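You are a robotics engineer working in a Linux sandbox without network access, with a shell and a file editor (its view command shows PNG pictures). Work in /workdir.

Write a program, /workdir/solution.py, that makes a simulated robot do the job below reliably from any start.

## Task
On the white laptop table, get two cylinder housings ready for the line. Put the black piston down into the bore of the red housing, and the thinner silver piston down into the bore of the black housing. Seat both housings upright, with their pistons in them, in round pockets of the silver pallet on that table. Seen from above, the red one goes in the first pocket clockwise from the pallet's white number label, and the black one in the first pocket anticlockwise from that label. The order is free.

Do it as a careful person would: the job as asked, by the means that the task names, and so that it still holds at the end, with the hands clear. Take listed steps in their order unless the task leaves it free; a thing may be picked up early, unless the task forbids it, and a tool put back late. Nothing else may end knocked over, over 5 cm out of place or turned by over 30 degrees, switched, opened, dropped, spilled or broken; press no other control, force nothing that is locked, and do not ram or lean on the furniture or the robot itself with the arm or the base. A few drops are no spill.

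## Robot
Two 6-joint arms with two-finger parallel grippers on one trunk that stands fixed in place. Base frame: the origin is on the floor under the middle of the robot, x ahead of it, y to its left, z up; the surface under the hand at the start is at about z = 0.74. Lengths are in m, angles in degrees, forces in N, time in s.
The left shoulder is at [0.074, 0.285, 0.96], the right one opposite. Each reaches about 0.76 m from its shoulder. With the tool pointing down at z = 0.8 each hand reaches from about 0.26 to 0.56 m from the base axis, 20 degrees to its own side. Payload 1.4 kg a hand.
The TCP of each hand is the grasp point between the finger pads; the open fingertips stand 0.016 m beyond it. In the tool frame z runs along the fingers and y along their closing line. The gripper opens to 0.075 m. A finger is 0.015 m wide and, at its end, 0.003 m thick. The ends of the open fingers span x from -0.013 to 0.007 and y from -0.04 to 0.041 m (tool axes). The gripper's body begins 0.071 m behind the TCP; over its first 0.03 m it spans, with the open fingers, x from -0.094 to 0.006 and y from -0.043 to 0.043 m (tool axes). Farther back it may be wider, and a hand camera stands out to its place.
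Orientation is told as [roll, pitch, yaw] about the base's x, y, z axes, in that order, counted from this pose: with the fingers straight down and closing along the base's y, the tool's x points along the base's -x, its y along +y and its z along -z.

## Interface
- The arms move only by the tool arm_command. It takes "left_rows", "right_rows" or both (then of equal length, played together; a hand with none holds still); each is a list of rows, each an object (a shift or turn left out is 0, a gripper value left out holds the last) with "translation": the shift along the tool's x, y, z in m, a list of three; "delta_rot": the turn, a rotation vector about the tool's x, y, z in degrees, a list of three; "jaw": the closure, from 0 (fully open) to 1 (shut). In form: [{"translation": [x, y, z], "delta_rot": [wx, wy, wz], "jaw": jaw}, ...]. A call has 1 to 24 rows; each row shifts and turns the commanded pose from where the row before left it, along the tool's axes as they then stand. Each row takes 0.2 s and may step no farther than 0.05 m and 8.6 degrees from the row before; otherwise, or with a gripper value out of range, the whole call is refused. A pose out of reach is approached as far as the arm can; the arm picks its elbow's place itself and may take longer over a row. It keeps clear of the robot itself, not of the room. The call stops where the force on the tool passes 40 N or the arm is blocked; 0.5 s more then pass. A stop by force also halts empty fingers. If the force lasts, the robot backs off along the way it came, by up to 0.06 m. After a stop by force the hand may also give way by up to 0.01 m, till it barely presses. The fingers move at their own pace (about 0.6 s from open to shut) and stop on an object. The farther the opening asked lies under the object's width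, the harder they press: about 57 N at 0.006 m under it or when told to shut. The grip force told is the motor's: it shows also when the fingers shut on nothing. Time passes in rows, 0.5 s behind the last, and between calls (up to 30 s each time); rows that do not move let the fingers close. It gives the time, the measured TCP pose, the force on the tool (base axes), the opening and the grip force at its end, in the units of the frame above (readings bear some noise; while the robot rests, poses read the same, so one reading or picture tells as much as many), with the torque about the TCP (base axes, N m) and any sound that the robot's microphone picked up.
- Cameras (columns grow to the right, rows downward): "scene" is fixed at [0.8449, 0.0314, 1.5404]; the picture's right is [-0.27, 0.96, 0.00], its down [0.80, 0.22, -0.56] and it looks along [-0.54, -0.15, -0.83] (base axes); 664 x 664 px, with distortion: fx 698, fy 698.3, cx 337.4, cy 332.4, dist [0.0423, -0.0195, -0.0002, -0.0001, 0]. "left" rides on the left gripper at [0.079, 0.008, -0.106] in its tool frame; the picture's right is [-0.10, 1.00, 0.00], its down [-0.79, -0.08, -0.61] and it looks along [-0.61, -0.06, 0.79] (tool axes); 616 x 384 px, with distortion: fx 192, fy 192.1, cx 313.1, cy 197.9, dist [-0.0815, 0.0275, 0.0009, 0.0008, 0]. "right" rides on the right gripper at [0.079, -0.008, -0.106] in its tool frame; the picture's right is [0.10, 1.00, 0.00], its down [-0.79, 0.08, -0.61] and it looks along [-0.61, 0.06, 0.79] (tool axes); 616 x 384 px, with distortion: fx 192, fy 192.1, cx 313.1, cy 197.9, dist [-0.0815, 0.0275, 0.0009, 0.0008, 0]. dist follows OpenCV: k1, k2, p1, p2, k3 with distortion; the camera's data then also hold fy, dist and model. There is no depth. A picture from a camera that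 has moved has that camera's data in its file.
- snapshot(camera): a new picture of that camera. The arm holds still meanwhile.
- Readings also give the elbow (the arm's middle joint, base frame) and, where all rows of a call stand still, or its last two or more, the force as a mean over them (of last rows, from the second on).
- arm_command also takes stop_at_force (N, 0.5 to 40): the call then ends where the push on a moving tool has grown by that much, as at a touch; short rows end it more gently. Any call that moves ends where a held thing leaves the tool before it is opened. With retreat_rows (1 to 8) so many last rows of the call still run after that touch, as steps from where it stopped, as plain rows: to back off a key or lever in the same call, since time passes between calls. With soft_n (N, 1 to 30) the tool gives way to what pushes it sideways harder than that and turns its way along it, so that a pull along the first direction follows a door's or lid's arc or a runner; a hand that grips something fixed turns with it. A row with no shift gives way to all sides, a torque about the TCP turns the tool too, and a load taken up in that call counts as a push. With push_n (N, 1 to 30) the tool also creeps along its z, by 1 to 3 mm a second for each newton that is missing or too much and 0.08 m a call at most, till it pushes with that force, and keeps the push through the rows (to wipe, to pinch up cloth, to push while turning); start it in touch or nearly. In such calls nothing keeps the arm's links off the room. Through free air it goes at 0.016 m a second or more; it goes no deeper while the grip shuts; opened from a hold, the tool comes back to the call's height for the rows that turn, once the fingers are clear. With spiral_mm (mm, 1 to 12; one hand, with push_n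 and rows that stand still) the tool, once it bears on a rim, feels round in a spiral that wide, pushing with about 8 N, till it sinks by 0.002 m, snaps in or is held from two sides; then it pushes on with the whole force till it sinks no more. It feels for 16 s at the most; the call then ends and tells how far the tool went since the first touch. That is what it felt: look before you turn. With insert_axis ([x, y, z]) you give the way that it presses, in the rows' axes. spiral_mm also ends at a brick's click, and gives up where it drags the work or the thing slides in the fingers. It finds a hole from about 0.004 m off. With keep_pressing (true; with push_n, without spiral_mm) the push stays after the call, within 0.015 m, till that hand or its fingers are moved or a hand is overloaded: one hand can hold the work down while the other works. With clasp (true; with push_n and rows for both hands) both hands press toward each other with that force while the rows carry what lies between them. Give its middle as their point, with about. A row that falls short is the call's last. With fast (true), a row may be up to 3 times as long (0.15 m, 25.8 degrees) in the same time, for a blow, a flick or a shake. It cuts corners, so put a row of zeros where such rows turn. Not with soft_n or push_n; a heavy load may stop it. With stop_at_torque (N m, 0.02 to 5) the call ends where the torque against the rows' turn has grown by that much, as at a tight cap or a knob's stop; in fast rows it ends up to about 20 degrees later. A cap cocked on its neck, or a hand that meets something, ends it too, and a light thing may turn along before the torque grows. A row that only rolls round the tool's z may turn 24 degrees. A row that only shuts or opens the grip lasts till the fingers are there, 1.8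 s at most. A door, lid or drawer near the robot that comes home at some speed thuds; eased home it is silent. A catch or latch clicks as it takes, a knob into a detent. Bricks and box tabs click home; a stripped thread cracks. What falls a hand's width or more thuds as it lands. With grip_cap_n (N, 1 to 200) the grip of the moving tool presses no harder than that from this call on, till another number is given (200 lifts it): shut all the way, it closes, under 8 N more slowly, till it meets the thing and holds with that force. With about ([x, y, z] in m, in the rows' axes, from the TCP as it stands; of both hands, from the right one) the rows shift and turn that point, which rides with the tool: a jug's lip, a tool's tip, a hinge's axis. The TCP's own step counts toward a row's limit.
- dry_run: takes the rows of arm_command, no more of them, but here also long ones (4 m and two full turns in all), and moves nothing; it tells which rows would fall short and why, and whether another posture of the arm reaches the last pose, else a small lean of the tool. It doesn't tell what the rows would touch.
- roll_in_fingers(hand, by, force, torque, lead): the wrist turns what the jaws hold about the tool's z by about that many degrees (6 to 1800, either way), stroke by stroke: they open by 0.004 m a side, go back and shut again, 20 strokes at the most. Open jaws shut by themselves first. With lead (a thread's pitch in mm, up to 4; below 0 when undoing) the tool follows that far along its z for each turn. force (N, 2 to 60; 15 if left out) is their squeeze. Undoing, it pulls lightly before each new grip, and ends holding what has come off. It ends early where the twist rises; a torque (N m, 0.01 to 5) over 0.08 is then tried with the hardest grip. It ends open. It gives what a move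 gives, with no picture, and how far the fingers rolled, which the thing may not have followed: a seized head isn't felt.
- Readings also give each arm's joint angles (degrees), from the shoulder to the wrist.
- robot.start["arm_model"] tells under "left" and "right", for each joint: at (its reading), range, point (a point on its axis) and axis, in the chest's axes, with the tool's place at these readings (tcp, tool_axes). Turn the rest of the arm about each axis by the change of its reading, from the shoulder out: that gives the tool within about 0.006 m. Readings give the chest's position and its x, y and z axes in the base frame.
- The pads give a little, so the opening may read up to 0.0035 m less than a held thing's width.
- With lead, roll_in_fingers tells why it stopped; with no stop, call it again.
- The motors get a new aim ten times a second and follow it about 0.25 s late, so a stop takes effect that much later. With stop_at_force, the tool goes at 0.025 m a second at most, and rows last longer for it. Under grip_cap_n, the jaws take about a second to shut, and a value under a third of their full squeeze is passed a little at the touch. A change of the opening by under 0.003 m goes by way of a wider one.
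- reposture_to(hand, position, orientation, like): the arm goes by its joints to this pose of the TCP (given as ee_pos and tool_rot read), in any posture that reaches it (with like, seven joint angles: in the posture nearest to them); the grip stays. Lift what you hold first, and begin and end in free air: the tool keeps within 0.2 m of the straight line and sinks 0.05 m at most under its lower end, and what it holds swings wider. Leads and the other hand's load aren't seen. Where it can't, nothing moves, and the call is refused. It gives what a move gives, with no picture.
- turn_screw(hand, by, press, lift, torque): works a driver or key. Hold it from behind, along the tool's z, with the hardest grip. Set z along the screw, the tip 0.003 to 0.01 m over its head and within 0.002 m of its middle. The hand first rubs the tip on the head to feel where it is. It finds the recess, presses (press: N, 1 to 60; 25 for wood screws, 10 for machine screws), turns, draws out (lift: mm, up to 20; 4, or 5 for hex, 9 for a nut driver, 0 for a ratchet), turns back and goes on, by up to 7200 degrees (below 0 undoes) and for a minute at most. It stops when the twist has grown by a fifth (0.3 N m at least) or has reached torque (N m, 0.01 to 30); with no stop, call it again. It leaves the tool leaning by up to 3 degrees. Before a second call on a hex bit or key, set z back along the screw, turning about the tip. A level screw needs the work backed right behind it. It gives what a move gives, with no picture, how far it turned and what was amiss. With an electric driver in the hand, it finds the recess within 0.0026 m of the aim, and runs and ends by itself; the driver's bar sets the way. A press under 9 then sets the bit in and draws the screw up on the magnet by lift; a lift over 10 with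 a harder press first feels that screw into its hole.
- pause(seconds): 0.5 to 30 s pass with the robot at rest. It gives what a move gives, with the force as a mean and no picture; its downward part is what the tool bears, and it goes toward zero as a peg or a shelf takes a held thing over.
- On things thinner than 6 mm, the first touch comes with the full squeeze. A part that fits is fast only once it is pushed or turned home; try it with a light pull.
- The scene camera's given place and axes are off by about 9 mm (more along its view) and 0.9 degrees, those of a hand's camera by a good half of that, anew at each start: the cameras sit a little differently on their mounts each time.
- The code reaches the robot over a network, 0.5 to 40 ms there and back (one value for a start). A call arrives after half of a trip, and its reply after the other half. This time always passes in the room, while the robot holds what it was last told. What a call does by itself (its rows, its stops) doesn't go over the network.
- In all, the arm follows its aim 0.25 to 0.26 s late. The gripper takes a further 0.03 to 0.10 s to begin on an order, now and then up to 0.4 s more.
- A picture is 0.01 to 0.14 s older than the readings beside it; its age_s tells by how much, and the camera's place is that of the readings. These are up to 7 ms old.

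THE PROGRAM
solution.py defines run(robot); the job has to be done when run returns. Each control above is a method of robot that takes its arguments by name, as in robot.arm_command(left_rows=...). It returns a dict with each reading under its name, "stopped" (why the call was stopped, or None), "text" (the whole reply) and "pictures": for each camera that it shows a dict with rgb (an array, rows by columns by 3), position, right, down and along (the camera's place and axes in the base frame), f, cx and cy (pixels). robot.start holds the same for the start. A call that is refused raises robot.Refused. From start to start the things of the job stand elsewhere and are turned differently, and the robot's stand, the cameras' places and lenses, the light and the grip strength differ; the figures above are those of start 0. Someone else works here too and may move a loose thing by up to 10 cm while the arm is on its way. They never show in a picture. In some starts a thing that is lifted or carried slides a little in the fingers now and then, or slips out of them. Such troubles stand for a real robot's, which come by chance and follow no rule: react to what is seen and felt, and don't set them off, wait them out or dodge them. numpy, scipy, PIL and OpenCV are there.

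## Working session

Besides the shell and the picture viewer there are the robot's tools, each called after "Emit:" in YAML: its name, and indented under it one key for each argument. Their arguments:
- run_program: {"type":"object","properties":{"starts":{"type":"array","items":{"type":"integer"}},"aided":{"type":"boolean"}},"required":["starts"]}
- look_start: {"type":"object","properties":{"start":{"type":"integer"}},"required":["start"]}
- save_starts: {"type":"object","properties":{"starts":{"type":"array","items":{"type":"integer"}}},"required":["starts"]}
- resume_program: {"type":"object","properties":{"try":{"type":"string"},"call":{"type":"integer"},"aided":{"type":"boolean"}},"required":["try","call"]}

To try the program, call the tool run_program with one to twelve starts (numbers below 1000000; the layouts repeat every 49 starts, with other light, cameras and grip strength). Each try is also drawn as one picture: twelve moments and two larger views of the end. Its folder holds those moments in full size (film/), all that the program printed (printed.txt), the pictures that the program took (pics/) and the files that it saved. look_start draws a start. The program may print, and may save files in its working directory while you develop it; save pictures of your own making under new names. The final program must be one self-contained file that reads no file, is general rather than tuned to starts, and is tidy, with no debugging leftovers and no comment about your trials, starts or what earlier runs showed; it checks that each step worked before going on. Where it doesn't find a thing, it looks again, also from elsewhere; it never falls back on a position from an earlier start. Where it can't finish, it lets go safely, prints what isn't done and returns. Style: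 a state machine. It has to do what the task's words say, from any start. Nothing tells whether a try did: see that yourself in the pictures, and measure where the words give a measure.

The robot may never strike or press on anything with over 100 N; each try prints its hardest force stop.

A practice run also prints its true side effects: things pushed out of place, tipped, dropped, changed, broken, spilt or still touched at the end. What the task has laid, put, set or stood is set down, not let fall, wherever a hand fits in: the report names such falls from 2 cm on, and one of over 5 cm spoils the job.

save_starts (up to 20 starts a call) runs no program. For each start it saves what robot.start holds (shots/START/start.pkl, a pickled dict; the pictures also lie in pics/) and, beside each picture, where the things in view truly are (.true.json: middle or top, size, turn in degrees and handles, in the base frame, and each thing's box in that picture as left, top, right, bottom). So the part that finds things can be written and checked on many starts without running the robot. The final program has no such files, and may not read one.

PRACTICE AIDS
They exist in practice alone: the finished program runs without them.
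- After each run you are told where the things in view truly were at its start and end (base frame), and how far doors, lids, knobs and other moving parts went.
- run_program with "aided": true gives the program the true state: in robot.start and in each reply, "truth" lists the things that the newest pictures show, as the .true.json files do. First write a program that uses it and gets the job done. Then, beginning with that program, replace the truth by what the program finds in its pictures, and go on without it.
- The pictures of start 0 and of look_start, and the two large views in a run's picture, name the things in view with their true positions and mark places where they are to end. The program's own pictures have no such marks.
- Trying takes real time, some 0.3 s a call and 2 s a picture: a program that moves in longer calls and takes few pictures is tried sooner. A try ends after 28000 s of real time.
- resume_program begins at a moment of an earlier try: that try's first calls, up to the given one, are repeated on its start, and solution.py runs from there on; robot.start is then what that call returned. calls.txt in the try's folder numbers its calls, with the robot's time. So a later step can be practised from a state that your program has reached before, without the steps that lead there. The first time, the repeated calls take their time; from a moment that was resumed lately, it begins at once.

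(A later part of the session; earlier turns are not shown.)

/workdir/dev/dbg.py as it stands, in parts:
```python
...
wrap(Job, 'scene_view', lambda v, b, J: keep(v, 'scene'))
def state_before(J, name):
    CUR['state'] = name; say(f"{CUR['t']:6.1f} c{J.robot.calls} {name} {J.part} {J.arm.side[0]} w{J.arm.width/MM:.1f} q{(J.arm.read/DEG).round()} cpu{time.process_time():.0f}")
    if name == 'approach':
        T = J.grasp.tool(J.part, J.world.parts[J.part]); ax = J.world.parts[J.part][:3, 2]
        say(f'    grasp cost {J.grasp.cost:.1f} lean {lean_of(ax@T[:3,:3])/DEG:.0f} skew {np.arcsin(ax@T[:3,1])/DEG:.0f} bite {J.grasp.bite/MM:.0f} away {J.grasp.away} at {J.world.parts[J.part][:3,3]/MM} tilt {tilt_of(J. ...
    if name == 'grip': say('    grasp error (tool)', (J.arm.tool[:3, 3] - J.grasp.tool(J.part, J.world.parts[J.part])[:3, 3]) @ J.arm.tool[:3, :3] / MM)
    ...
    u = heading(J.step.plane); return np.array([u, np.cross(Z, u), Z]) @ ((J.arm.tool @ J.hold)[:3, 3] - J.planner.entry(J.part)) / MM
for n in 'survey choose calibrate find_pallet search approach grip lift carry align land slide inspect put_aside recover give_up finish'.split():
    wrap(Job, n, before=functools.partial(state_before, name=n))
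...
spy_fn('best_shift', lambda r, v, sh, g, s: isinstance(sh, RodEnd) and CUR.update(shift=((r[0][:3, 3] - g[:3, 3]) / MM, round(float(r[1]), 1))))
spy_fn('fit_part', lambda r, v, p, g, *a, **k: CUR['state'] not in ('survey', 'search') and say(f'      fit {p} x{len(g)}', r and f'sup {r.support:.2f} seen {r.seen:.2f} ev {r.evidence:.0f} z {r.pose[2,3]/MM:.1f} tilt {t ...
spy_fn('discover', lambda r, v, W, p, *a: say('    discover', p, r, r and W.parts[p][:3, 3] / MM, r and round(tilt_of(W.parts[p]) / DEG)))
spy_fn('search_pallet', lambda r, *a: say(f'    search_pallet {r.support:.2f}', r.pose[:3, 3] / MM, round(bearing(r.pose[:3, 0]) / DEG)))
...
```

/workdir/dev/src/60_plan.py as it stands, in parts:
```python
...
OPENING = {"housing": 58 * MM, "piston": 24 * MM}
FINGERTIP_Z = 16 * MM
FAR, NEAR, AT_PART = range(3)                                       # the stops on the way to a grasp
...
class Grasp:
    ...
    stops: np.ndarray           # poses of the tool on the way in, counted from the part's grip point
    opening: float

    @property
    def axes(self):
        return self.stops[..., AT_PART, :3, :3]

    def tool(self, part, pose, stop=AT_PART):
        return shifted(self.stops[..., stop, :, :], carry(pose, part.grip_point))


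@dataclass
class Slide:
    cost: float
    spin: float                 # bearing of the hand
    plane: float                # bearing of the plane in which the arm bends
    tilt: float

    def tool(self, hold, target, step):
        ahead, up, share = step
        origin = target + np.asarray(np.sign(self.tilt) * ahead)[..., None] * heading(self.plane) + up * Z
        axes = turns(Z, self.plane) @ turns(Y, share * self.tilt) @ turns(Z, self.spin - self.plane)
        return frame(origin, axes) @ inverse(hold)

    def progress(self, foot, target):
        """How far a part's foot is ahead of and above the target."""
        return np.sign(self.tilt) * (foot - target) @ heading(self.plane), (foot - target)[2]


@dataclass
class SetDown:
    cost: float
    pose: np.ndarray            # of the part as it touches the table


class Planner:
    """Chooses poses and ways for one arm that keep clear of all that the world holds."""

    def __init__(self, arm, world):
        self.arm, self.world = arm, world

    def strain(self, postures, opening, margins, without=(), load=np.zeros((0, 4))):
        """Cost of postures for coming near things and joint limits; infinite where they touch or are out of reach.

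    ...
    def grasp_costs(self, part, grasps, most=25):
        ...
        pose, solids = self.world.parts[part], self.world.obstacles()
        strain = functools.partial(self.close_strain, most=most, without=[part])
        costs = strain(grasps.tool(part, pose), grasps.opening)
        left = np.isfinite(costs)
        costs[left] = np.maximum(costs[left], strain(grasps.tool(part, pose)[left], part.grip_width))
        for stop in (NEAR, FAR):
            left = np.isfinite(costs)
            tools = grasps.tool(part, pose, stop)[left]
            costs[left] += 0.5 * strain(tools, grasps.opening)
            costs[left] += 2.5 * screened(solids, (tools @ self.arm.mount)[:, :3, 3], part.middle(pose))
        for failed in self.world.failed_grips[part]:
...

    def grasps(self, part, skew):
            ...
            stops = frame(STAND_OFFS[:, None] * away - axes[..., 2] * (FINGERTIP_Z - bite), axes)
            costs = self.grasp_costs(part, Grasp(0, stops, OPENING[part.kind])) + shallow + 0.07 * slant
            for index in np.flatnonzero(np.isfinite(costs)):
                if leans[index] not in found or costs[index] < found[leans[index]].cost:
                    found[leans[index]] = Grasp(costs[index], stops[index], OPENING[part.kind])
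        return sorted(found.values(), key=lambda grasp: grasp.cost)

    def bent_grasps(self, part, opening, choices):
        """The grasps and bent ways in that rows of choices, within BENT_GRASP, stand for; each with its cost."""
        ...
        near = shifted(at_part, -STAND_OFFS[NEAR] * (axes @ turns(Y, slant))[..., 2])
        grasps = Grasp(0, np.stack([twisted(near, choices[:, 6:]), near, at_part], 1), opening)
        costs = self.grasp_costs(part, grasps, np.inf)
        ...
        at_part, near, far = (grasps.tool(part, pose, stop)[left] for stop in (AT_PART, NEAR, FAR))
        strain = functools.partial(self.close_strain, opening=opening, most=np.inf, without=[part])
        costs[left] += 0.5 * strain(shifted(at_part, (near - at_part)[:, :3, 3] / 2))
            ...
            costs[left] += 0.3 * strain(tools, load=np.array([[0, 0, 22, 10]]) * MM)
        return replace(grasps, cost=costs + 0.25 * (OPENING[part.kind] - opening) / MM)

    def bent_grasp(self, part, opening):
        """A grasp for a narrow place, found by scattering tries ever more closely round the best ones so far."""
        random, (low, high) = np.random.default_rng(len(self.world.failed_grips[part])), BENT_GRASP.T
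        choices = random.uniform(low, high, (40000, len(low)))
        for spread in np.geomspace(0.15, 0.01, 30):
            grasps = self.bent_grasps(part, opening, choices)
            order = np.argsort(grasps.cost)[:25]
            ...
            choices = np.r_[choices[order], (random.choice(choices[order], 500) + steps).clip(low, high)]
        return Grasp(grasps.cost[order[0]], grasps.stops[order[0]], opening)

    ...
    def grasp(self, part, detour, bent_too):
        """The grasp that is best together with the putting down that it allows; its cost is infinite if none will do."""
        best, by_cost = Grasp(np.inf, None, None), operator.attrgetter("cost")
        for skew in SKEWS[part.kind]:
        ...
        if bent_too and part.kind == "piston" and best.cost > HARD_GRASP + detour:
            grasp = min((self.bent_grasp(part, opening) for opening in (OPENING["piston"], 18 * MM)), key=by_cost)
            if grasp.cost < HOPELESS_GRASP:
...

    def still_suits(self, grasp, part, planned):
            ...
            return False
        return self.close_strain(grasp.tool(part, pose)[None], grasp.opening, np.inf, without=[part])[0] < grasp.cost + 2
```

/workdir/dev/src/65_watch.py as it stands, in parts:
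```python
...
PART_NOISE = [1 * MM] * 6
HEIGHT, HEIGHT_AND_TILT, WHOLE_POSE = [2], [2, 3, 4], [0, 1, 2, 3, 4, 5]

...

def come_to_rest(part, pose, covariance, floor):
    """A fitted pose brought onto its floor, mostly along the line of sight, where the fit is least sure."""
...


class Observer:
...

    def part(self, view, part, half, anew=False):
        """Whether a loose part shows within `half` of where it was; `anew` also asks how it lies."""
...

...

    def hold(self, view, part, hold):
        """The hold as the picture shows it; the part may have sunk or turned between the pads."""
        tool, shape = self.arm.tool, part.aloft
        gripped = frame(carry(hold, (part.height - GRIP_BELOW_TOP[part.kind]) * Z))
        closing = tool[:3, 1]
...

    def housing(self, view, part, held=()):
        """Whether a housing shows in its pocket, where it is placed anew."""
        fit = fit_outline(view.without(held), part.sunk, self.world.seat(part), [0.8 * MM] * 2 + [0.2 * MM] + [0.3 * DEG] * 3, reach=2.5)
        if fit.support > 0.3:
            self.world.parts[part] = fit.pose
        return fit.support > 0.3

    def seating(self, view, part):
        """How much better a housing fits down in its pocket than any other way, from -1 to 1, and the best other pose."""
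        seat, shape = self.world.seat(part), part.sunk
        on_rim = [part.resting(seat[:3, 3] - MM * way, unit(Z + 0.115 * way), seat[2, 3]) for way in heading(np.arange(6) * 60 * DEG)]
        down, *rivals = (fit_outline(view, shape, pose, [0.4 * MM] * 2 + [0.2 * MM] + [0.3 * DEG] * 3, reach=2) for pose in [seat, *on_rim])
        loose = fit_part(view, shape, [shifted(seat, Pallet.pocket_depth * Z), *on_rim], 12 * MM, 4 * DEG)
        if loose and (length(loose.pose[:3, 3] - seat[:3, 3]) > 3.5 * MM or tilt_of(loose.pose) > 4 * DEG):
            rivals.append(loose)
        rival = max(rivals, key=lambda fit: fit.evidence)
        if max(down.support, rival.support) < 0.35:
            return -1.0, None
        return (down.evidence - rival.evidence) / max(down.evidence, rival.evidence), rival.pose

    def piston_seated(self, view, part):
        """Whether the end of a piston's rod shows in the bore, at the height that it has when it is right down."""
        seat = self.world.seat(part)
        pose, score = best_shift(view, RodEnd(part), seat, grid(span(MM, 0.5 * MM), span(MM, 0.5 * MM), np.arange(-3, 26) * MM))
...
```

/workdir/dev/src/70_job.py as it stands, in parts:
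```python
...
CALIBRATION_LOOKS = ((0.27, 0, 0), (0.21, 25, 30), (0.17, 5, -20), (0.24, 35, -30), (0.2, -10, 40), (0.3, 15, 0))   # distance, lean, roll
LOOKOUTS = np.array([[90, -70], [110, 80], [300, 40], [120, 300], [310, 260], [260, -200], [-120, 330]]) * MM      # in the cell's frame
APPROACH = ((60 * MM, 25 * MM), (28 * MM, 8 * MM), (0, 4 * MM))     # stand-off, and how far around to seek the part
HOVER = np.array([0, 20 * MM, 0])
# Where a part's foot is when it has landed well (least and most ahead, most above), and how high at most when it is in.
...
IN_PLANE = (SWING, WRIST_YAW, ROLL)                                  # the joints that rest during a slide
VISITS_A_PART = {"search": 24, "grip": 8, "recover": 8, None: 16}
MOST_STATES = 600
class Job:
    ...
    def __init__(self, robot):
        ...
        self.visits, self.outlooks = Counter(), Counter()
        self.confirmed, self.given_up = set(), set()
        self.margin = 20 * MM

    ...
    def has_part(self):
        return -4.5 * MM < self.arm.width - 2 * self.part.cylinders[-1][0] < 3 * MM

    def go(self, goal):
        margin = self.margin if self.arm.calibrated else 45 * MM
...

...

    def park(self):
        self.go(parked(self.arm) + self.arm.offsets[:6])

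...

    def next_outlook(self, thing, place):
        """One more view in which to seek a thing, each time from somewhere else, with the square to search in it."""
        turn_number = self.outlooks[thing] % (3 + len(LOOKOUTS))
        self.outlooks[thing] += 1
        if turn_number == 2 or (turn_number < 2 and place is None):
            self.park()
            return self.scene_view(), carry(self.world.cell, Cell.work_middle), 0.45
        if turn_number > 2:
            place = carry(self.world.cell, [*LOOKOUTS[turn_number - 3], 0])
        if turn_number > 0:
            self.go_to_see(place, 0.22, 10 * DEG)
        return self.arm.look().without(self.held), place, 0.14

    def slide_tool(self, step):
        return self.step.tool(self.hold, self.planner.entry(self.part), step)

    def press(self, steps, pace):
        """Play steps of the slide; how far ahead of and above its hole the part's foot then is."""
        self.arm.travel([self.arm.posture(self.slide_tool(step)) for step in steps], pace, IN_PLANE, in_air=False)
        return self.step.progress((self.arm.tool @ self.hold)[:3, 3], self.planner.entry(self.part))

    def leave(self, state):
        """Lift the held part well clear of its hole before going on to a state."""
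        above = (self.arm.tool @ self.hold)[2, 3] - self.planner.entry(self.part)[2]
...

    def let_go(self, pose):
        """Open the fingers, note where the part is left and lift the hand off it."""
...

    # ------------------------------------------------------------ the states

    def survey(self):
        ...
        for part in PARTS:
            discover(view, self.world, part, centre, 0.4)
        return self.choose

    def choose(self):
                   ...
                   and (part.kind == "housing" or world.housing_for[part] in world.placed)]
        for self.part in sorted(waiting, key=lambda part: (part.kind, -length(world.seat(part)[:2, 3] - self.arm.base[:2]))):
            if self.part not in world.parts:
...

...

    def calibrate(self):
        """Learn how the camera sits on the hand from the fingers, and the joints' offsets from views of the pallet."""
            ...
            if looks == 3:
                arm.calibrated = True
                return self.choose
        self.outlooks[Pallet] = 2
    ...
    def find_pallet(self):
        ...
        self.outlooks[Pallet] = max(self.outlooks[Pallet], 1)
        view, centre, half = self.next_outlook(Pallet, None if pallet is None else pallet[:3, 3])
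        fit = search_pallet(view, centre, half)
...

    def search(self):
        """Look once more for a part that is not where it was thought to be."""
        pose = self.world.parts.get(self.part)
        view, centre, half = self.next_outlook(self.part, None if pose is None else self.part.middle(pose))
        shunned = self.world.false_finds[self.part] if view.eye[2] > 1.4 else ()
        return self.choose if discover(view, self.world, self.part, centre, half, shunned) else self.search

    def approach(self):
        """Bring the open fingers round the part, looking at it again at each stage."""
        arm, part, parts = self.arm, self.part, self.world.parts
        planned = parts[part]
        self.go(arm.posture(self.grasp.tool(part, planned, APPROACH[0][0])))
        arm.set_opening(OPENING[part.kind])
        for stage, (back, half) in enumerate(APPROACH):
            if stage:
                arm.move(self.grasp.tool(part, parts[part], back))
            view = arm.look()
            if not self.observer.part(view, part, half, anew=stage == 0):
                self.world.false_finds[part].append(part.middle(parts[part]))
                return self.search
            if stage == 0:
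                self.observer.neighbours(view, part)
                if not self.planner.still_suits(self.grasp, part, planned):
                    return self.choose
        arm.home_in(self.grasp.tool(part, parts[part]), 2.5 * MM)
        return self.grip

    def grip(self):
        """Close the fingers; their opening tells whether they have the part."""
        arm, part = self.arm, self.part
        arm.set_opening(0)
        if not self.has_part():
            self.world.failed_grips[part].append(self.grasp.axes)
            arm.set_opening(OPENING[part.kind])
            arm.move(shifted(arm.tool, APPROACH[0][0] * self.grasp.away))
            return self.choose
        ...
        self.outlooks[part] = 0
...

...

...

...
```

```bash
cd /workdir/dev; export OMP_NUM_THREADS=1
cat > /tmp/e.py <<'E'
from ed import *
f='60_plan.py'
sub(f,'    opening: float\n','')
sub(f,'''        strain = functools.partial(self.close_strain, most=most, without=[part])
        costs = strain(grasps.tool(part, pose), grasps.opening)
''','''        strain = functools.partial(self.close_strain, most=most, without=[part])
        costs = strain(grasps.tool(part, pose), OPENING[part.kind])
''')
sub(f,'''        for stop in (NEAR, FAR):
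''','''        for stop, blindness in ((NEAR, 1.5), (FAR, 4)):
''')
sub(f,'strain(tools, grasps.opening)','strain(tools, OPENING[part.kind])')
sub(f,'2.5 * screened(solids','blindness * screened(solids')
sub(f,'Grasp(0, stops, OPENING[part.kind])','Grasp(0, stops)')
sub(f,'stops[index], OPENING[part.kind])','stops[index])')
sub(f,'def bent_grasps(self, part, opening, choices)','def bent_grasps(self, part, choices)')
sub(f,'near, at_part], 1), opening)','near, at_part], 1))')
sub(f,'opening=opening, most=np.inf','opening=OPENING[part.kind], most=np.inf')
sub(f,'cost=costs + 0.25 * (OPENING[part.kind] - opening) / MM)','cost=costs)')
sub(f,'def bent_grasp(self, part, opening)','def bent_grasp(self, part, seed)')
sub(f,'default_rng(len(self.world.failed_grips[part]))','default_rng(seed)')
sub(f,'self.bent_grasps(part, opening, choices)','self.bent_grasps(part, choices)')
sub(f,'grasps.stops[order[0]], opening)','grasps.stops[order[0]])')
sub(f,'Grasp(np.inf, None, None), operator','Grasp(np.inf, None), operator')
sub(f,'self.bent_grasp(part, opening) for opening in (OPENING["piston"], 18 * MM))','self.bent_grasp(part, seed) for seed in range(2))')
sub(f,'[None], grasp.opening, np.inf','[None], OPENING[part.kind], np.inf')
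sub(f,'''FINGERTIP_Z = 16''','''RELEASE = {"housing": 58 * MM, "piston": 12 * MM}                   # wider, fingers in a bore would grip it from inside
FINGERTIP_Z = 16''')
f='65_watch.py'
block(f,'HEIGHT, HEIGHT_AND_TILT','def come_to_rest','''HEIGHT, PLACE, HEIGHT_AND_TILT, WHOLE_POSE = [2], [0, 1, 2], [2, 3, 4], [0, 1, 2, 3, 4, 5]
SURE, LIKELY, POSSIBLE = 0.82, 0.68, 0.55       # merits of a part's fit


def discover(view, world, part, centre, half, least):
    """Look for a part within `half` of a place, on anything that it might rest on; whether it fits with the least merit."""
    solids = world.obstacles([part])
    taken = [(other.middle(pose), other.radius + 4 * MM) for other, pose in world.parts.items()
             if other not in world.placed | {part}]
    taken += [(place, 15 * MM) for place in world.false_finds[part] if least < SURE]

    def possible(place, floor):
        return (world.floor_at(place) == floor and all(length((place - middle)[:2]) > size for middle, size in taken)
                and screened(solids, view.eye, np.r_[place[:2], floor + part.height], 0) == 0)

    found = None
    for floor in FLOORS:
        fit = search_part(view, part, centre, half, floor, functools.partial(possible, floor=floor))
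        if fit and fit.merit > least and possible(part.middle(fit.pose), floor):
            found, least = come_to_rest(part, fit.pose, fit.covariance, floor), fit.merit + 0.05
        if found is not None and least > 0.95:
            break
    if found is not None:
        world.parts[part] = found
    return found is not None


''')
block(f,'    def part(self','    def hold(self','''    def laptop(self, view):
        """Place the laptop anew, if enough of its corner shows."""
        clear = view.without(self.world.parts.items())
        guess, _ = best_shift(clear, Laptop, self.world.cell, grid(span(18 * MM, 1.5 * MM), span(18 * MM, 1.5 * MM), [0]))
        fit = fit_outline(clear, Laptop, guess, [5 * MM, 5 * MM, 1.5 * MM, 0.5 * DEG, 0.5 * DEG, DEG])
        if fit.support > 0.55 and fit.evidence > 40:
            self.world.cell = levelled(fit.pose, TABLE_Z)

    def in_front_hidden(self, view, place):
        """A copy of the view without the parts that are nearer than a place."""
        distance = length(place - view.eye) - 3 * MM
        return view.without((part, pose) for part, pose in self.world.parts.items() if length(part.middle(pose) - view.eye) < distance)

    def part(self, view, part, half, anew=False, known=HEIGHT):
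        """Whether a loose part shows within `half` of where it was, or None if that place is out of sight.

        `anew` also asks how it lies. In the `known` directions, a difference is put down to the arm.
        """
        world = self.world
        on_pallet = part in world.on_pallet()
        if on_pallet:
            self.pallet(view)
        before, shape = world.parts[part], part.sunk if on_pallet else part
        middle = part.middle(before)
        floor, clear = world.floor_at(middle) or TABLE_Z, self.in_front_hidden(view, middle)
        fit = fit_part(clear, shape, [before], half, 2 * DEG if tilt_of(before) < DEG else 6 * DEG)
        if anew and not on_pallet:
            fit = max(fit, fit_resting(clear, part, [middle], half, floor), key=lambda fit: fit.merit)
        _, pixels, _ = in_picture(clear, shape.outline(carry(inverse(before), view.eye)), before)
        in_sight = clear.shows(pixels).mean() - screened(world.obstacles(), view.eye, middle, 8 * MM) > 0.6
        if fit.merit < (POSSIBLE if in_sight else SURE):
            return False if in_sight else None
        pose = fit.pose
        if not on_pallet:
            if fit.merit > LIKELY:
                pose = self.arm.correct(view, fit, part.resting(middle, pose[:3, 2], floor), known, PART_NOISE)
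            pose = come_to_rest(part, pose, fit.covariance, floor)
        world.parts[part] = right_way_up(view, part, pose, before[:3, 2]) if anew and part.kind == "housing" else pose
        return True

    def neighbours(self, view, part):
        """Place anew the loose parts near a part, which the fingers must miss."""
        world = self.world
        for other, pose in list(world.parts.items()):
            if other != part and other not in world.on_pallet() and length(pose[:3, 3] - world.parts[part][:3, 3]) < 0.12:
                fit = fit_part(view, other, [pose], 16 * MM, 2 * DEG if tilt_of(pose) < DEG else 6 * DEG)
                if fit.merit > LIKELY:
                    world.parts[other] = come_to_rest(other, fit.pose, fit.covariance, other.lowest(pose))

''')
sub(f,'frame(carry(hold, (part.height - GRIP_BELOW_TOP[part.kind]) * Z))','frame(carry(hold, part.grip_point))')
block(f,'    def housing(self','    def piston_seated','''    def housing(self, view, part, held=()):
        """Whether a housing may be in its pocket; where it shows well, it is placed anew."""
        clear, seat = view.without(held), self.world.seat(part)
        fit = fit_outline(clear, part.sunk, seat, [0.8 * MM] * 2 + [0.2 * MM] + [0.3 * DEG] * 3, reach=2.5)
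        if fit.support > 0.3:
            self.world.parts[part] = fit.pose
        return fit.support > 0.3 or fit.seen < 0.3 or likeness(clear, part.sunk, seat) > 0.5

    def seating(self, view, part):
        """How much better a housing fits down in its pocket than any other way, from -1 to 1, and the best other pose."""
        seat, shape = self.world.seat(part), part.sunk
        on_rim = [part.resting(seat[:3, 3] - MM * way, unit(Z + 0.115 * way), seat[2, 3]) for way in heading(np.arange(6) * 60 * DEG)]
        spread = [0.4 * MM] * 2 + [0.2 * MM] + [0.3 * DEG] * 3
        down, *rivals = (fit_outline(view, shape, pose, spread, reach=2) for pose in [seat, *on_rim])
        loose = fit_part(view, shape, [shifted(seat, Pallet.pocket_depth * Z), *on_rim], 12 * MM, 4 * DEG)
        if loose.merit > POSSIBLE and (length(loose.pose[:3, 3] - seat[:3, 3]) > 3.5 * MM or tilt_of(loose.pose) > 4 * DEG):
            rivals.append(loose)
        rival = max(rivals, key=lambda fit: fit.evidence)
        if max(down.support, rival.support) < 0.35:
            return (0.0 if likeness(view, shape, seat) > 0.65 else -0.5), None
        return (down.evidence - rival.evidence) / max(down.evidence, rival.evidence), rival.pose

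''')
f='70_job.py'
sub(f,'''[[90, -70], [110, 80]''','''[[110, 80], [-20, -70]''')
sub(f,'''APPROACH = ((60 * MM, 25 * MM), (28 * MM, 8 * MM), (0, 4 * MM))     # stand-off, and how far around to seek the part
''','''SEEK = {FAR: 25 * MM, NEAR: 8 * MM, AT_PART: 4 * MM}                 # how far around a part is sought from each stop
''')
sub(f,'"grip": 8, ','"examine": 6, "grip": 8, ')
sub(f,'''        self.confirmed, self.given_up = set(), set()
''','''        self.examined, self.confirmed, self.given_up = {}, set(), set()
        self.way_out = []
''')
sub(f,'self.arm.width - 2 * self.part.cylinders[-1][0]','self.arm.width - self.part.grip_width')
block(f,'    def go(self','    def park','''    @property
    def well_known(self):
        """Whether this arm has examined the part where it now stands."""
        return self.examined.get(self.part) is self.arm

    def go(self, goal):
        """Travel to a posture round all that is in the way; if the arm is stopped, the way out leads a little back."""
        arm = self.arm
        postures = self.planner.way(goal, self.margin if arm.calibrated else 45 * MM, self.load)
        if postures is None:
            raise Interrupted("no clear way")
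        try:
            arm.travel(postures, 0.6)
        except Interrupted:
            reached = length(postures - arm.joints).argmin()
            self.way_out = [tool_pose(arm.base, posture) for posture in postures[:reached][::-1][:2]]
            raise

    def go_to_see(self, place, distance, lean, roll=0.0, side=0.0):
        """Take the hand's camera to where it sees a place; whether there is such a posture."""
        margin = self.margin if self.arm.calibrated else 45 * MM
        posture = self.planner.viewpoint(place, distance, lean, roll, side, margin, self.load)
        if posture is not None:
            self.go(posture)
        return posture is not None

    def withdraw(self):
        """Take the hand back out the way it came in."""
        while self.way_out:
            self.arm.move(self.way_out.pop(0), 0.4)

    def back_off(self):
        """Move the hand a little way up, or up and in toward the shoulder, if that leaves it more at ease."""
        arm = self.arm
        inward, up = np.array([(0, 0), (0, 20), (12, 20), (25, 20), (25, 0)]).T * MM
        tools = shifted(arm.tool, np.outer(up, Z) - np.outer(inward, heading(arm.joints[SWING])))
        costs = self.planner.strain(solve_joints(arm.base, tools), arm.width, (self.margin,) * 2, load=self.load)
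        arm.move(tools[np.argmin(costs + 40 * inward)], in_air=False)

''')
block(f,'    def next_outlook','    def press','''    def next_outlook(self, thing, place):
        """One more view in which to seek a thing, each time from somewhere else.

        With it come the middle and half the size of the square to search, and the least merit of a find.
        """
        rounds, number = divmod(self.outlooks[thing], 3 + len(LOOKOUTS))
        self.outlooks[thing] += 1
        if number == 2 or (number < 2 and place is None):
            self.park()
            return self.scene_view(), carry(self.world.cell, Cell.work_middle), 0.45, POSSIBLE
        if number > 2:
            place = carry(self.world.cell, [*LOOKOUTS[number - 3], 0.01])
        if number > 0:
            self.go_to_see(place, 0.22, (10 + 15 * rounds) * DEG)
        return self.arm.look().without(self.held), place, 0.14, LIKELY if rounds else SURE

    def slide_tool(self, step):
        """The tool's pose for a step of the slide, but not so deep that the fingertips enter the hole."""
        ahead, up, share = step
        deepest = max(finger_height(self.hold) - 3 * MM, 6.5 * MM)
        return self.step.tool(self.hold, self.planner.entry(self.part), (ahead, max(up, -deepest), share))

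''')
block(f,'    def let_go','    # ------------------------------------------------------------ the states','''    def let_go(self, pose, opening):
        """Open the fingers, note where the part is left and lift the hand off it."""
        self.arm.set_opening(opening)
        self.world.parts[self.part], self.hold = pose, None
        self.confirmed.clear()
        self.arm.rise(35 * MM)

''')
sub(f,'discover(view, self.world, part, centre, 0.4)','discover(view, self.world, part, centre, 0.4, POSSIBLE)')
block(f,'        for self.part in sorted(waiting','    def calibrate','''        waiting.sort(key=lambda part: (part.kind, -length(world.seat(part)[:2, 3] - self.arm.base[:2])))
        unchecked = [part for part in JOB[::-1] if part in world.placed - self.confirmed - self.given_up]
        if not waiting:
            self.part = unchecked[0] if unchecked else None
            return self.inspect if unchecked else None
        for part in waiting:
            self.part = part
            state = self.plan_grasp() if part in world.parts else self.search
            if state:
                break
        return (state or self.search) if self.arm.calibrated else self.calibrate

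    def plan_grasp(self):
        """Plan the grasp, with the other arm if that does much better; the state that follows, if there is one."""
        other, = (arm for arm in self.arms if arm is not self.arm)
        self.grasp = self.planner.grasp(self.part, self.detour, bent_too=self.well_known)
        if self.grasp.cost > 4:
            grasp = Planner(other, self.world).grasp(self.part, self.detour, bent_too=self.grasp.cost == np.inf and self.well_known)
            if grasp.cost + 2 < self.grasp.cost:
                self.park()
                self.arm, self.grasp = other, grasp
        if self.grasp.cost > HARD_GRASP and not self.well_known:
            return self.examine
        return self.approach if np.isfinite(self.grasp.cost) else None

''')
sub(f,'''                arm.calibrated = True
''','''                arm.keep_calibration()
''')
sub(f,'view, centre, half = self.next_outlook(Pallet','view, centre, half, _ = self.next_outlook(Pallet')
block(f,'    def search(self)','    def carry(self','''    def search(self):
        """Look once more for a part that is not where it was thought to be."""
        self.examined.pop(self.part, None)
        pose = self.world.parts.get(self.part)
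        view, centre, half, least = self.next_outlook(self.part, None if pose is None else self.part.middle(pose))
        return self.choose if discover(view, self.world, self.part, centre, half, least) else self.search

    def missed(self):
        """Note that the part is not where it was thought to be, and draw back to search for it."""
        self.world.false_finds[self.part].append(self.part.middle(self.world.parts[self.part]))
        self.withdraw()
        return self.search

    def examine(self):
        """Look at a part that is hard to take, and at what stands round it; at a lying one, along its axis."""
        part, pose = self.part, self.world.parts[self.part]
        middle, lying = part.middle(pose), abs(pose[2, 2]) < 0.7
        along = (bearing(pose[:3, 2]) - bearing(middle - self.arm.base) + 90 * DEG) % np.pi - 90 * DEG
        self.go_to_see(middle, 0.18, (35 if lying else 10) * DEG, side=lying * along)
        view = self.arm.look()
        if not self.observer.part(view, part, SEEK[FAR], anew=True):
            return self.missed()
        self.observer.neighbours(view, part)
        self.observer.laptop(view)
        self.examined[part] = self.arm
        return self.choose

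    def approach(self):
        """Bring the open fingers round the part, looking at it again from each stop."""
        arm, part, parts = self.arm, self.part, self.world.parts
        planned = parts[part]
        self.go(arm.posture(self.grasp.tool(part, planned, FAR)))
        arm.set_opening(OPENING[part.kind])
        for stop, half in SEEK.items():
            if stop != FAR:
                self.way_out = [self.grasp.tool(part, parts[part], earlier) for earlier in reversed(range(stop))]
                arm.move(self.grasp.tool(part, parts[part], stop))
            view = arm.look()
            seen = self.observer.part(view, part, half, stop == FAR, PLACE if self.well_known else HEIGHT)
            if seen is False:
                return self.missed()
            if stop == FAR:
                if seen is None and not self.well_known:
                    return self.examine
                self.observer.neighbours(view, part)
                if not self.planner.still_suits(self.grasp, part, planned):
                    return self.choose
                arm.home_in(self.grasp.tool(part, parts[part], FAR), 8 * MM)
        arm.home_in(self.grasp.tool(part, parts[part]), 2.5 * MM)
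        return self.grip

    def grip(self):
        """Close the fingers; their opening tells whether they have the part."""
        arm, part = self.arm, self.part
        self.examined.pop(part, None)
        arm.set_opening(0)
        if not self.has_part():
            self.world.failed_grips[part].append(self.grasp.axes)
            arm.set_opening(OPENING[part.kind])
            self.withdraw()
            return self.examine
        self.hold = squared_up(part, inverse(arm.tool) @ self.world.parts.pop(part))
        self.outlooks[part] = 0
        return self.lift

    def lift(self):
        self.withdraw()
        self.hold = self.observer.hold(self.arm.look(), self.part, self.hold)
        return self.carry

''')
block(f,'        *sliding, home = SLIDES','        if not self.has_part()','''        *_, middle, far_wall, home = SLIDES[part.kind]
        for farther in np.outer([0, 4 * MM, 8 * MM], X):
            ahead, above = self.press([far_wall + farther] if farther.any() else [middle, far_wall], 0.06)
            if ahead > AT_FAR_WALL or above < DOWN["piston"]:
                break
        _, above = self.press([home + farther], 0.2)
''')
sub(f,'self.let_go(self.world.seat(part))','self.let_go(self.world.seat(part), RELEASE[part.kind])')
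sub(f,'''            seating += score
''','''            seating += score
            facing = right_way_up(view, housing, world.seat(housing), Z)
            if part == housing and score > 0 and facing[2, 2] < 0:
                seating, elsewhere = -1, facing
''')
sub(f,'''        world.placed.discard(astray)
''','''        world.placed.discard(astray)
        if astray != part:
            world.parts.pop(part, None)
''')
sub(f,'self.let_go(part.resting(part.middle(down.pose), axis, TABLE_Z))','self.let_go(part.resting(part.middle(down.pose), axis, TABLE_Z), OPENING[part.kind])')
block(f,'        arm.play([{}, {}])','    def give_up','''        arm.play([{}, {}])
        if self.hold is not None and not self.has_part():
            print(f"the {part} has slipped out")
            place = part.middle(arm.tool @ self.hold)
            self.world.parts[part], self.hold = part.resting(place, Z, self.world.floor_at(place) or TABLE_Z), None
            self.confirmed.clear()
            self.withdraw()
            self.back_off()
            return self.search
        if self.hold is None and self.way_out and part in JOB:
            arm.set_opening(OPENING[part.kind])
        self.margin = min(self.margin + 5 * MM, 35 * MM)
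        self.withdraw()
        self.back_off()
        return self.choose if self.hold is None else self.carry

''')
f='dbg.py'
sub(f," bite {J.grasp.bite/MM:.0f} away {J.grasp.away} at"," far {(J.grasp.stops[0]-J.grasp.stops[2])[:3,3]/MM} at")
sub(f,"search approach grip","search examine approach grip")
sub(f,"r and f'sup {r.support:.2f} seen","r and f'merit {r.merit:.2f} sup {r.support:.2f} seen")
sub(f,"spy_fn('discover'","""spy_fn('search_part', lambda r, v, p, c, h, fl, *a: r and r.merit > .5 and say(f'      search {p} floor {fl:.3f} merit {r.merit:.2f} sup {r.support:.2f}', r.pose[:3, 3] / MM, round(tilt_of(r.pose) / DEG)))
wrap(Observer, 'laptop', lambda r, b, O, v: say('    laptop moved', (twist_between(b, O.world.cell) * np.r_[[1e3] * 3, [57.3] * 3])[[0, 1, 5]]), lambda O, v: O.world.cell)
spy_fn('discover'""")
sub(f,"def state_before(J, name):\n","def state_before(J, name):\n    if name == 'land': say(f'    finger height {finger_height(J.hold)/MM:.1f}')\n")
E
PYTHONPATH=. python /tmp/e.py; python build.py dbg.py --job
cat sim.py | head -50
```

```text
"""kinematic dry run of the job: ideal arm, perfect eyes"""
from pl import *
import lib
from g2 import gaps
def dry(s,verbose=False):
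    W=world_of(s);R=Fake(s);J=Job(R);trace=[];stat=dict(rows=0,gap=9,where='')
    lib.STICTION[:]=0
    def command(a,aims):
        if not len(aims): return
        stat['rows']+=len(aims);q=np.array(aims)
        stat['elbow']=min(stat.get('elbow',9),q[:,2].min())
        if stat.get('free'):
            G=gaps(Planner(a,W),q,a.width,[J.part] if trace[-1][0]=='approach' else [])
            for k,g in G.items():
                if g.min()<stat['gap']: stat['gap']=g.min();stat['where']=f'{trace[-1][0]}:{k}:{g.min(1).argmin()}'
        a.aim=a.read=aims[-1].copy()
    def set_opening(a,o): a.width=o if o>0 else 2*J.part.cylinders[-1][0]
    Arm.command=command;Arm.set_opening=set_opening;Arm.look=lambda a:None;Arm.play=lambda a,r:None;Arm.nudge=lambda *a:None
    for n in('pallet','part','neighbours','piston_seated','housing'): setattr(Observer,n,lambda *a,**k:True)
    Observer.seating=lambda *a:(1,None)
    Observer.hold=lambda o,v,p,h:h
    def survey():
        J.world=W;stat['free']=1
        for a in J.arms: a.travel([parked(a)],.8)
        stat['free']=0
        return J.choose
    def calibrate():
        n=0
        for d,l,r in CALIBRATION_LOOKS:
            n+=J.go_to_see(W.pallet[:3,3],d,l*DEG,r*DEG)
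            if n==3: break
        assert n==3
        J.arm.calibrated=True;return J.choose
    def search(): J.given_up.add(J.part);trace.append(('NONE',''));return J.choose
    J.survey,J.calibrate,J.search=survey,calibrate,search
    go=J.go
    def go2(g):
        stat['free']=1
        try: go(g)
        finally: stat['free']=0
    J.go=go2
    t0=time.time();state=J.survey;o=f'{s:2d}'
    for k in range(120):
        name=state.__name__;trace.append((name,str(J.part)));J.visits[name,J.part]+=1
        if verbose: print(name,J.part,(J.arm.read/DEG).round(),round(time.time()-t0,1))
        if name=='approach':
            g=J.grasp;p=J.part;pose=W.parts[p];T=g.tool(p,pose);H=squared_up(p,inverse(T)@pose);sk=np.arcsin(T[:3,1]@pose[:3,2])/DEG
            o+=f" |{p.colour[0]}{p.kind[0]}{'L' if J.arm.side=='left' else ''} c{g.cost:.1f} l{lean_of(H[:3,2])/DEG:.0f}"+(f" sk{sk:.0f}" if abs(sk)>3 else '')+(' b' if g.bite<.004 else '')
            if W.screened((g.tool(p,pose,.03)@J.arm.mount)[:3,3],p.middle(pose)): o+=' BLIND'
        if name=='put_aside': o+=' DOWN'
```

```bash
cd /workdir/dev; export OMP_NUM_THREADS=1
cat > lint.py <<'E'
import ast,builtins,re,sys
s=open('/workdir/dev/lib.py').read();t=ast.parse(s)
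defs={n.name for n in ast.walk(t) if isinstance(n,(ast.FunctionDef,ast.ClassDef))}|{n.id for n in ast.walk(t) if isinstance(n,ast.Name) and isinstance(n.ctx,ast.Store)}|{a.arg for n in ast.walk(t) if isinstance(n,ast.arguments) for a in n.args+n.kwonlyargs+[x for x in (n.vararg,n.kwarg) if x]}|{(a.asname or a.name) for n in ast.walk(t) if isinstance(n,(ast.Import,ast.ImportFrom)) for a in n.names}|{n.name for n in ast.walk(t) if isinstance(n,ast.ExceptHandler)}
print('undefined',{n.id for n in ast.walk(t) if isinstance(n,ast.Name) and n.id not in defs and not hasattr(builtins,n.id)})
print('unused',[d for d in defs if d and len(re.findall(r'\b'+d+r'\b',s))==1])
attrs={n.attr for n in ast.walk(t) if isinstance(n,ast.Attribute) and isinstance(n.ctx,ast.Store)}|defs
print('attrs',{n.attr for n in ast.walk(t) if isinstance(n,ast.Attribute) and n.attr not in attrs and not (isinstance(n.value,ast.Name) and n.value.id in('np','cv2','itertools','functools','copy','sparse','operator','Rotation'))})
print('lines',len(s.split('\n')),'long',sum(len(l)>120 for l in s.split('\n')))
E
python lint.py
cat > d7.py <<'E'
from d4 import *
for s in map(int,sys.argv[1:]):
    cam,cell,pal=C[s];T=truth(s);v=View(load(s)['pictures']['scene'],cam);tp=true_parts(T)
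    W=World();W.cell=cell;W.pallet=levelled(pal,.781);t0=time.time();o=f'{s}'
    for part in PARTS:
        if not discover(v,W,part,carry(cell,Cell.work_middle),.4,POSSIBLE): o+=' |!none';continue
        if part not in tp: o+=' | ?';continue
        d=length((part.middle(W.parts[part])-tp[part]['centre'])[:2]);ti=tilt_of(W.parts[part])/DEG
        o+=f" |{'!' if d>.04 or abs(ti-tp[part]['tilt'])>10 else ' '}{d*1000:3.0f}"+(f" t{ti:.0f}/{tp[part]['tilt']}" if ti>8 or tp[part]['tilt']>8 else '')
    print(o,f'{time.time()-t0:.0f}s',flush=True)
E
(python d7.py 9 14 17 38 42 43 46 47 > /tmp/o1 2>&1 & python d7.py 54 57 58 1 5 12 15 44 > /tmp/o2 2>&1; wait); cat /tmp/o1 /tmp/o2
```

```text
undefined set()
unused ['on_level', '__str__']
attrs {'default_rng', 'normal', 'T', 'get', 'clip', 'append', 'snapshot', 'reshape', 'sort', 'choice', 'argmax', 'any', 'reduce', 'norm', 'uniform', 'mean', 'add', 'arm_command', 'svd', 'min', 'issuperset', 'intersection', 'ravel', 'sum', '__name__', 'lstsq', 'argmin', 'items', 'swapaxes', 'max', 'discard', 'as_matrix', 'solve', 'tolist', 'Refused', 'astype', 'inv', 'pop'}
lines 2054 long 36
9 |   6 |   5 |   5 |   6 |   5 23s
14 |  15 |  14 |  15 |  16 |  15 20s
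17 |   4 |   4 |   4 |   5 |!none 23s
38 |   6 |   7 | ? |   6 |!282 25s
42 |   6 |   5 |   6 |   6 |   7 29s
43 |  14 |  14 |  16 |  15 |  22 21s
46 |  12 |  14 |  12 |  13 |  10 24s
47 |   8 |   7 |   6 |   8 |   5 21s
54 |  16 |! 14 t74/19 |  17 |  14 |!none 22s
57 |  14 |  14 |  14 |  16 |  14 26s
58 |  17 |  21 |  22 |  16 |  18 19s
1 |   0 |   1 t30/29 |   5 t9/0 |   2 |   1 24s
5 |   3 |   1 t18/19 |   4 |   4 |   3 23s
12 |   3 |   5 t92/90 |   1 |   5 |   4 17s
15 |   6 |   7 t90/90 |   7 |   6 |   7 20s
44 |  16 |  18 t20/20 |  20 |  18 |  21 15s
```

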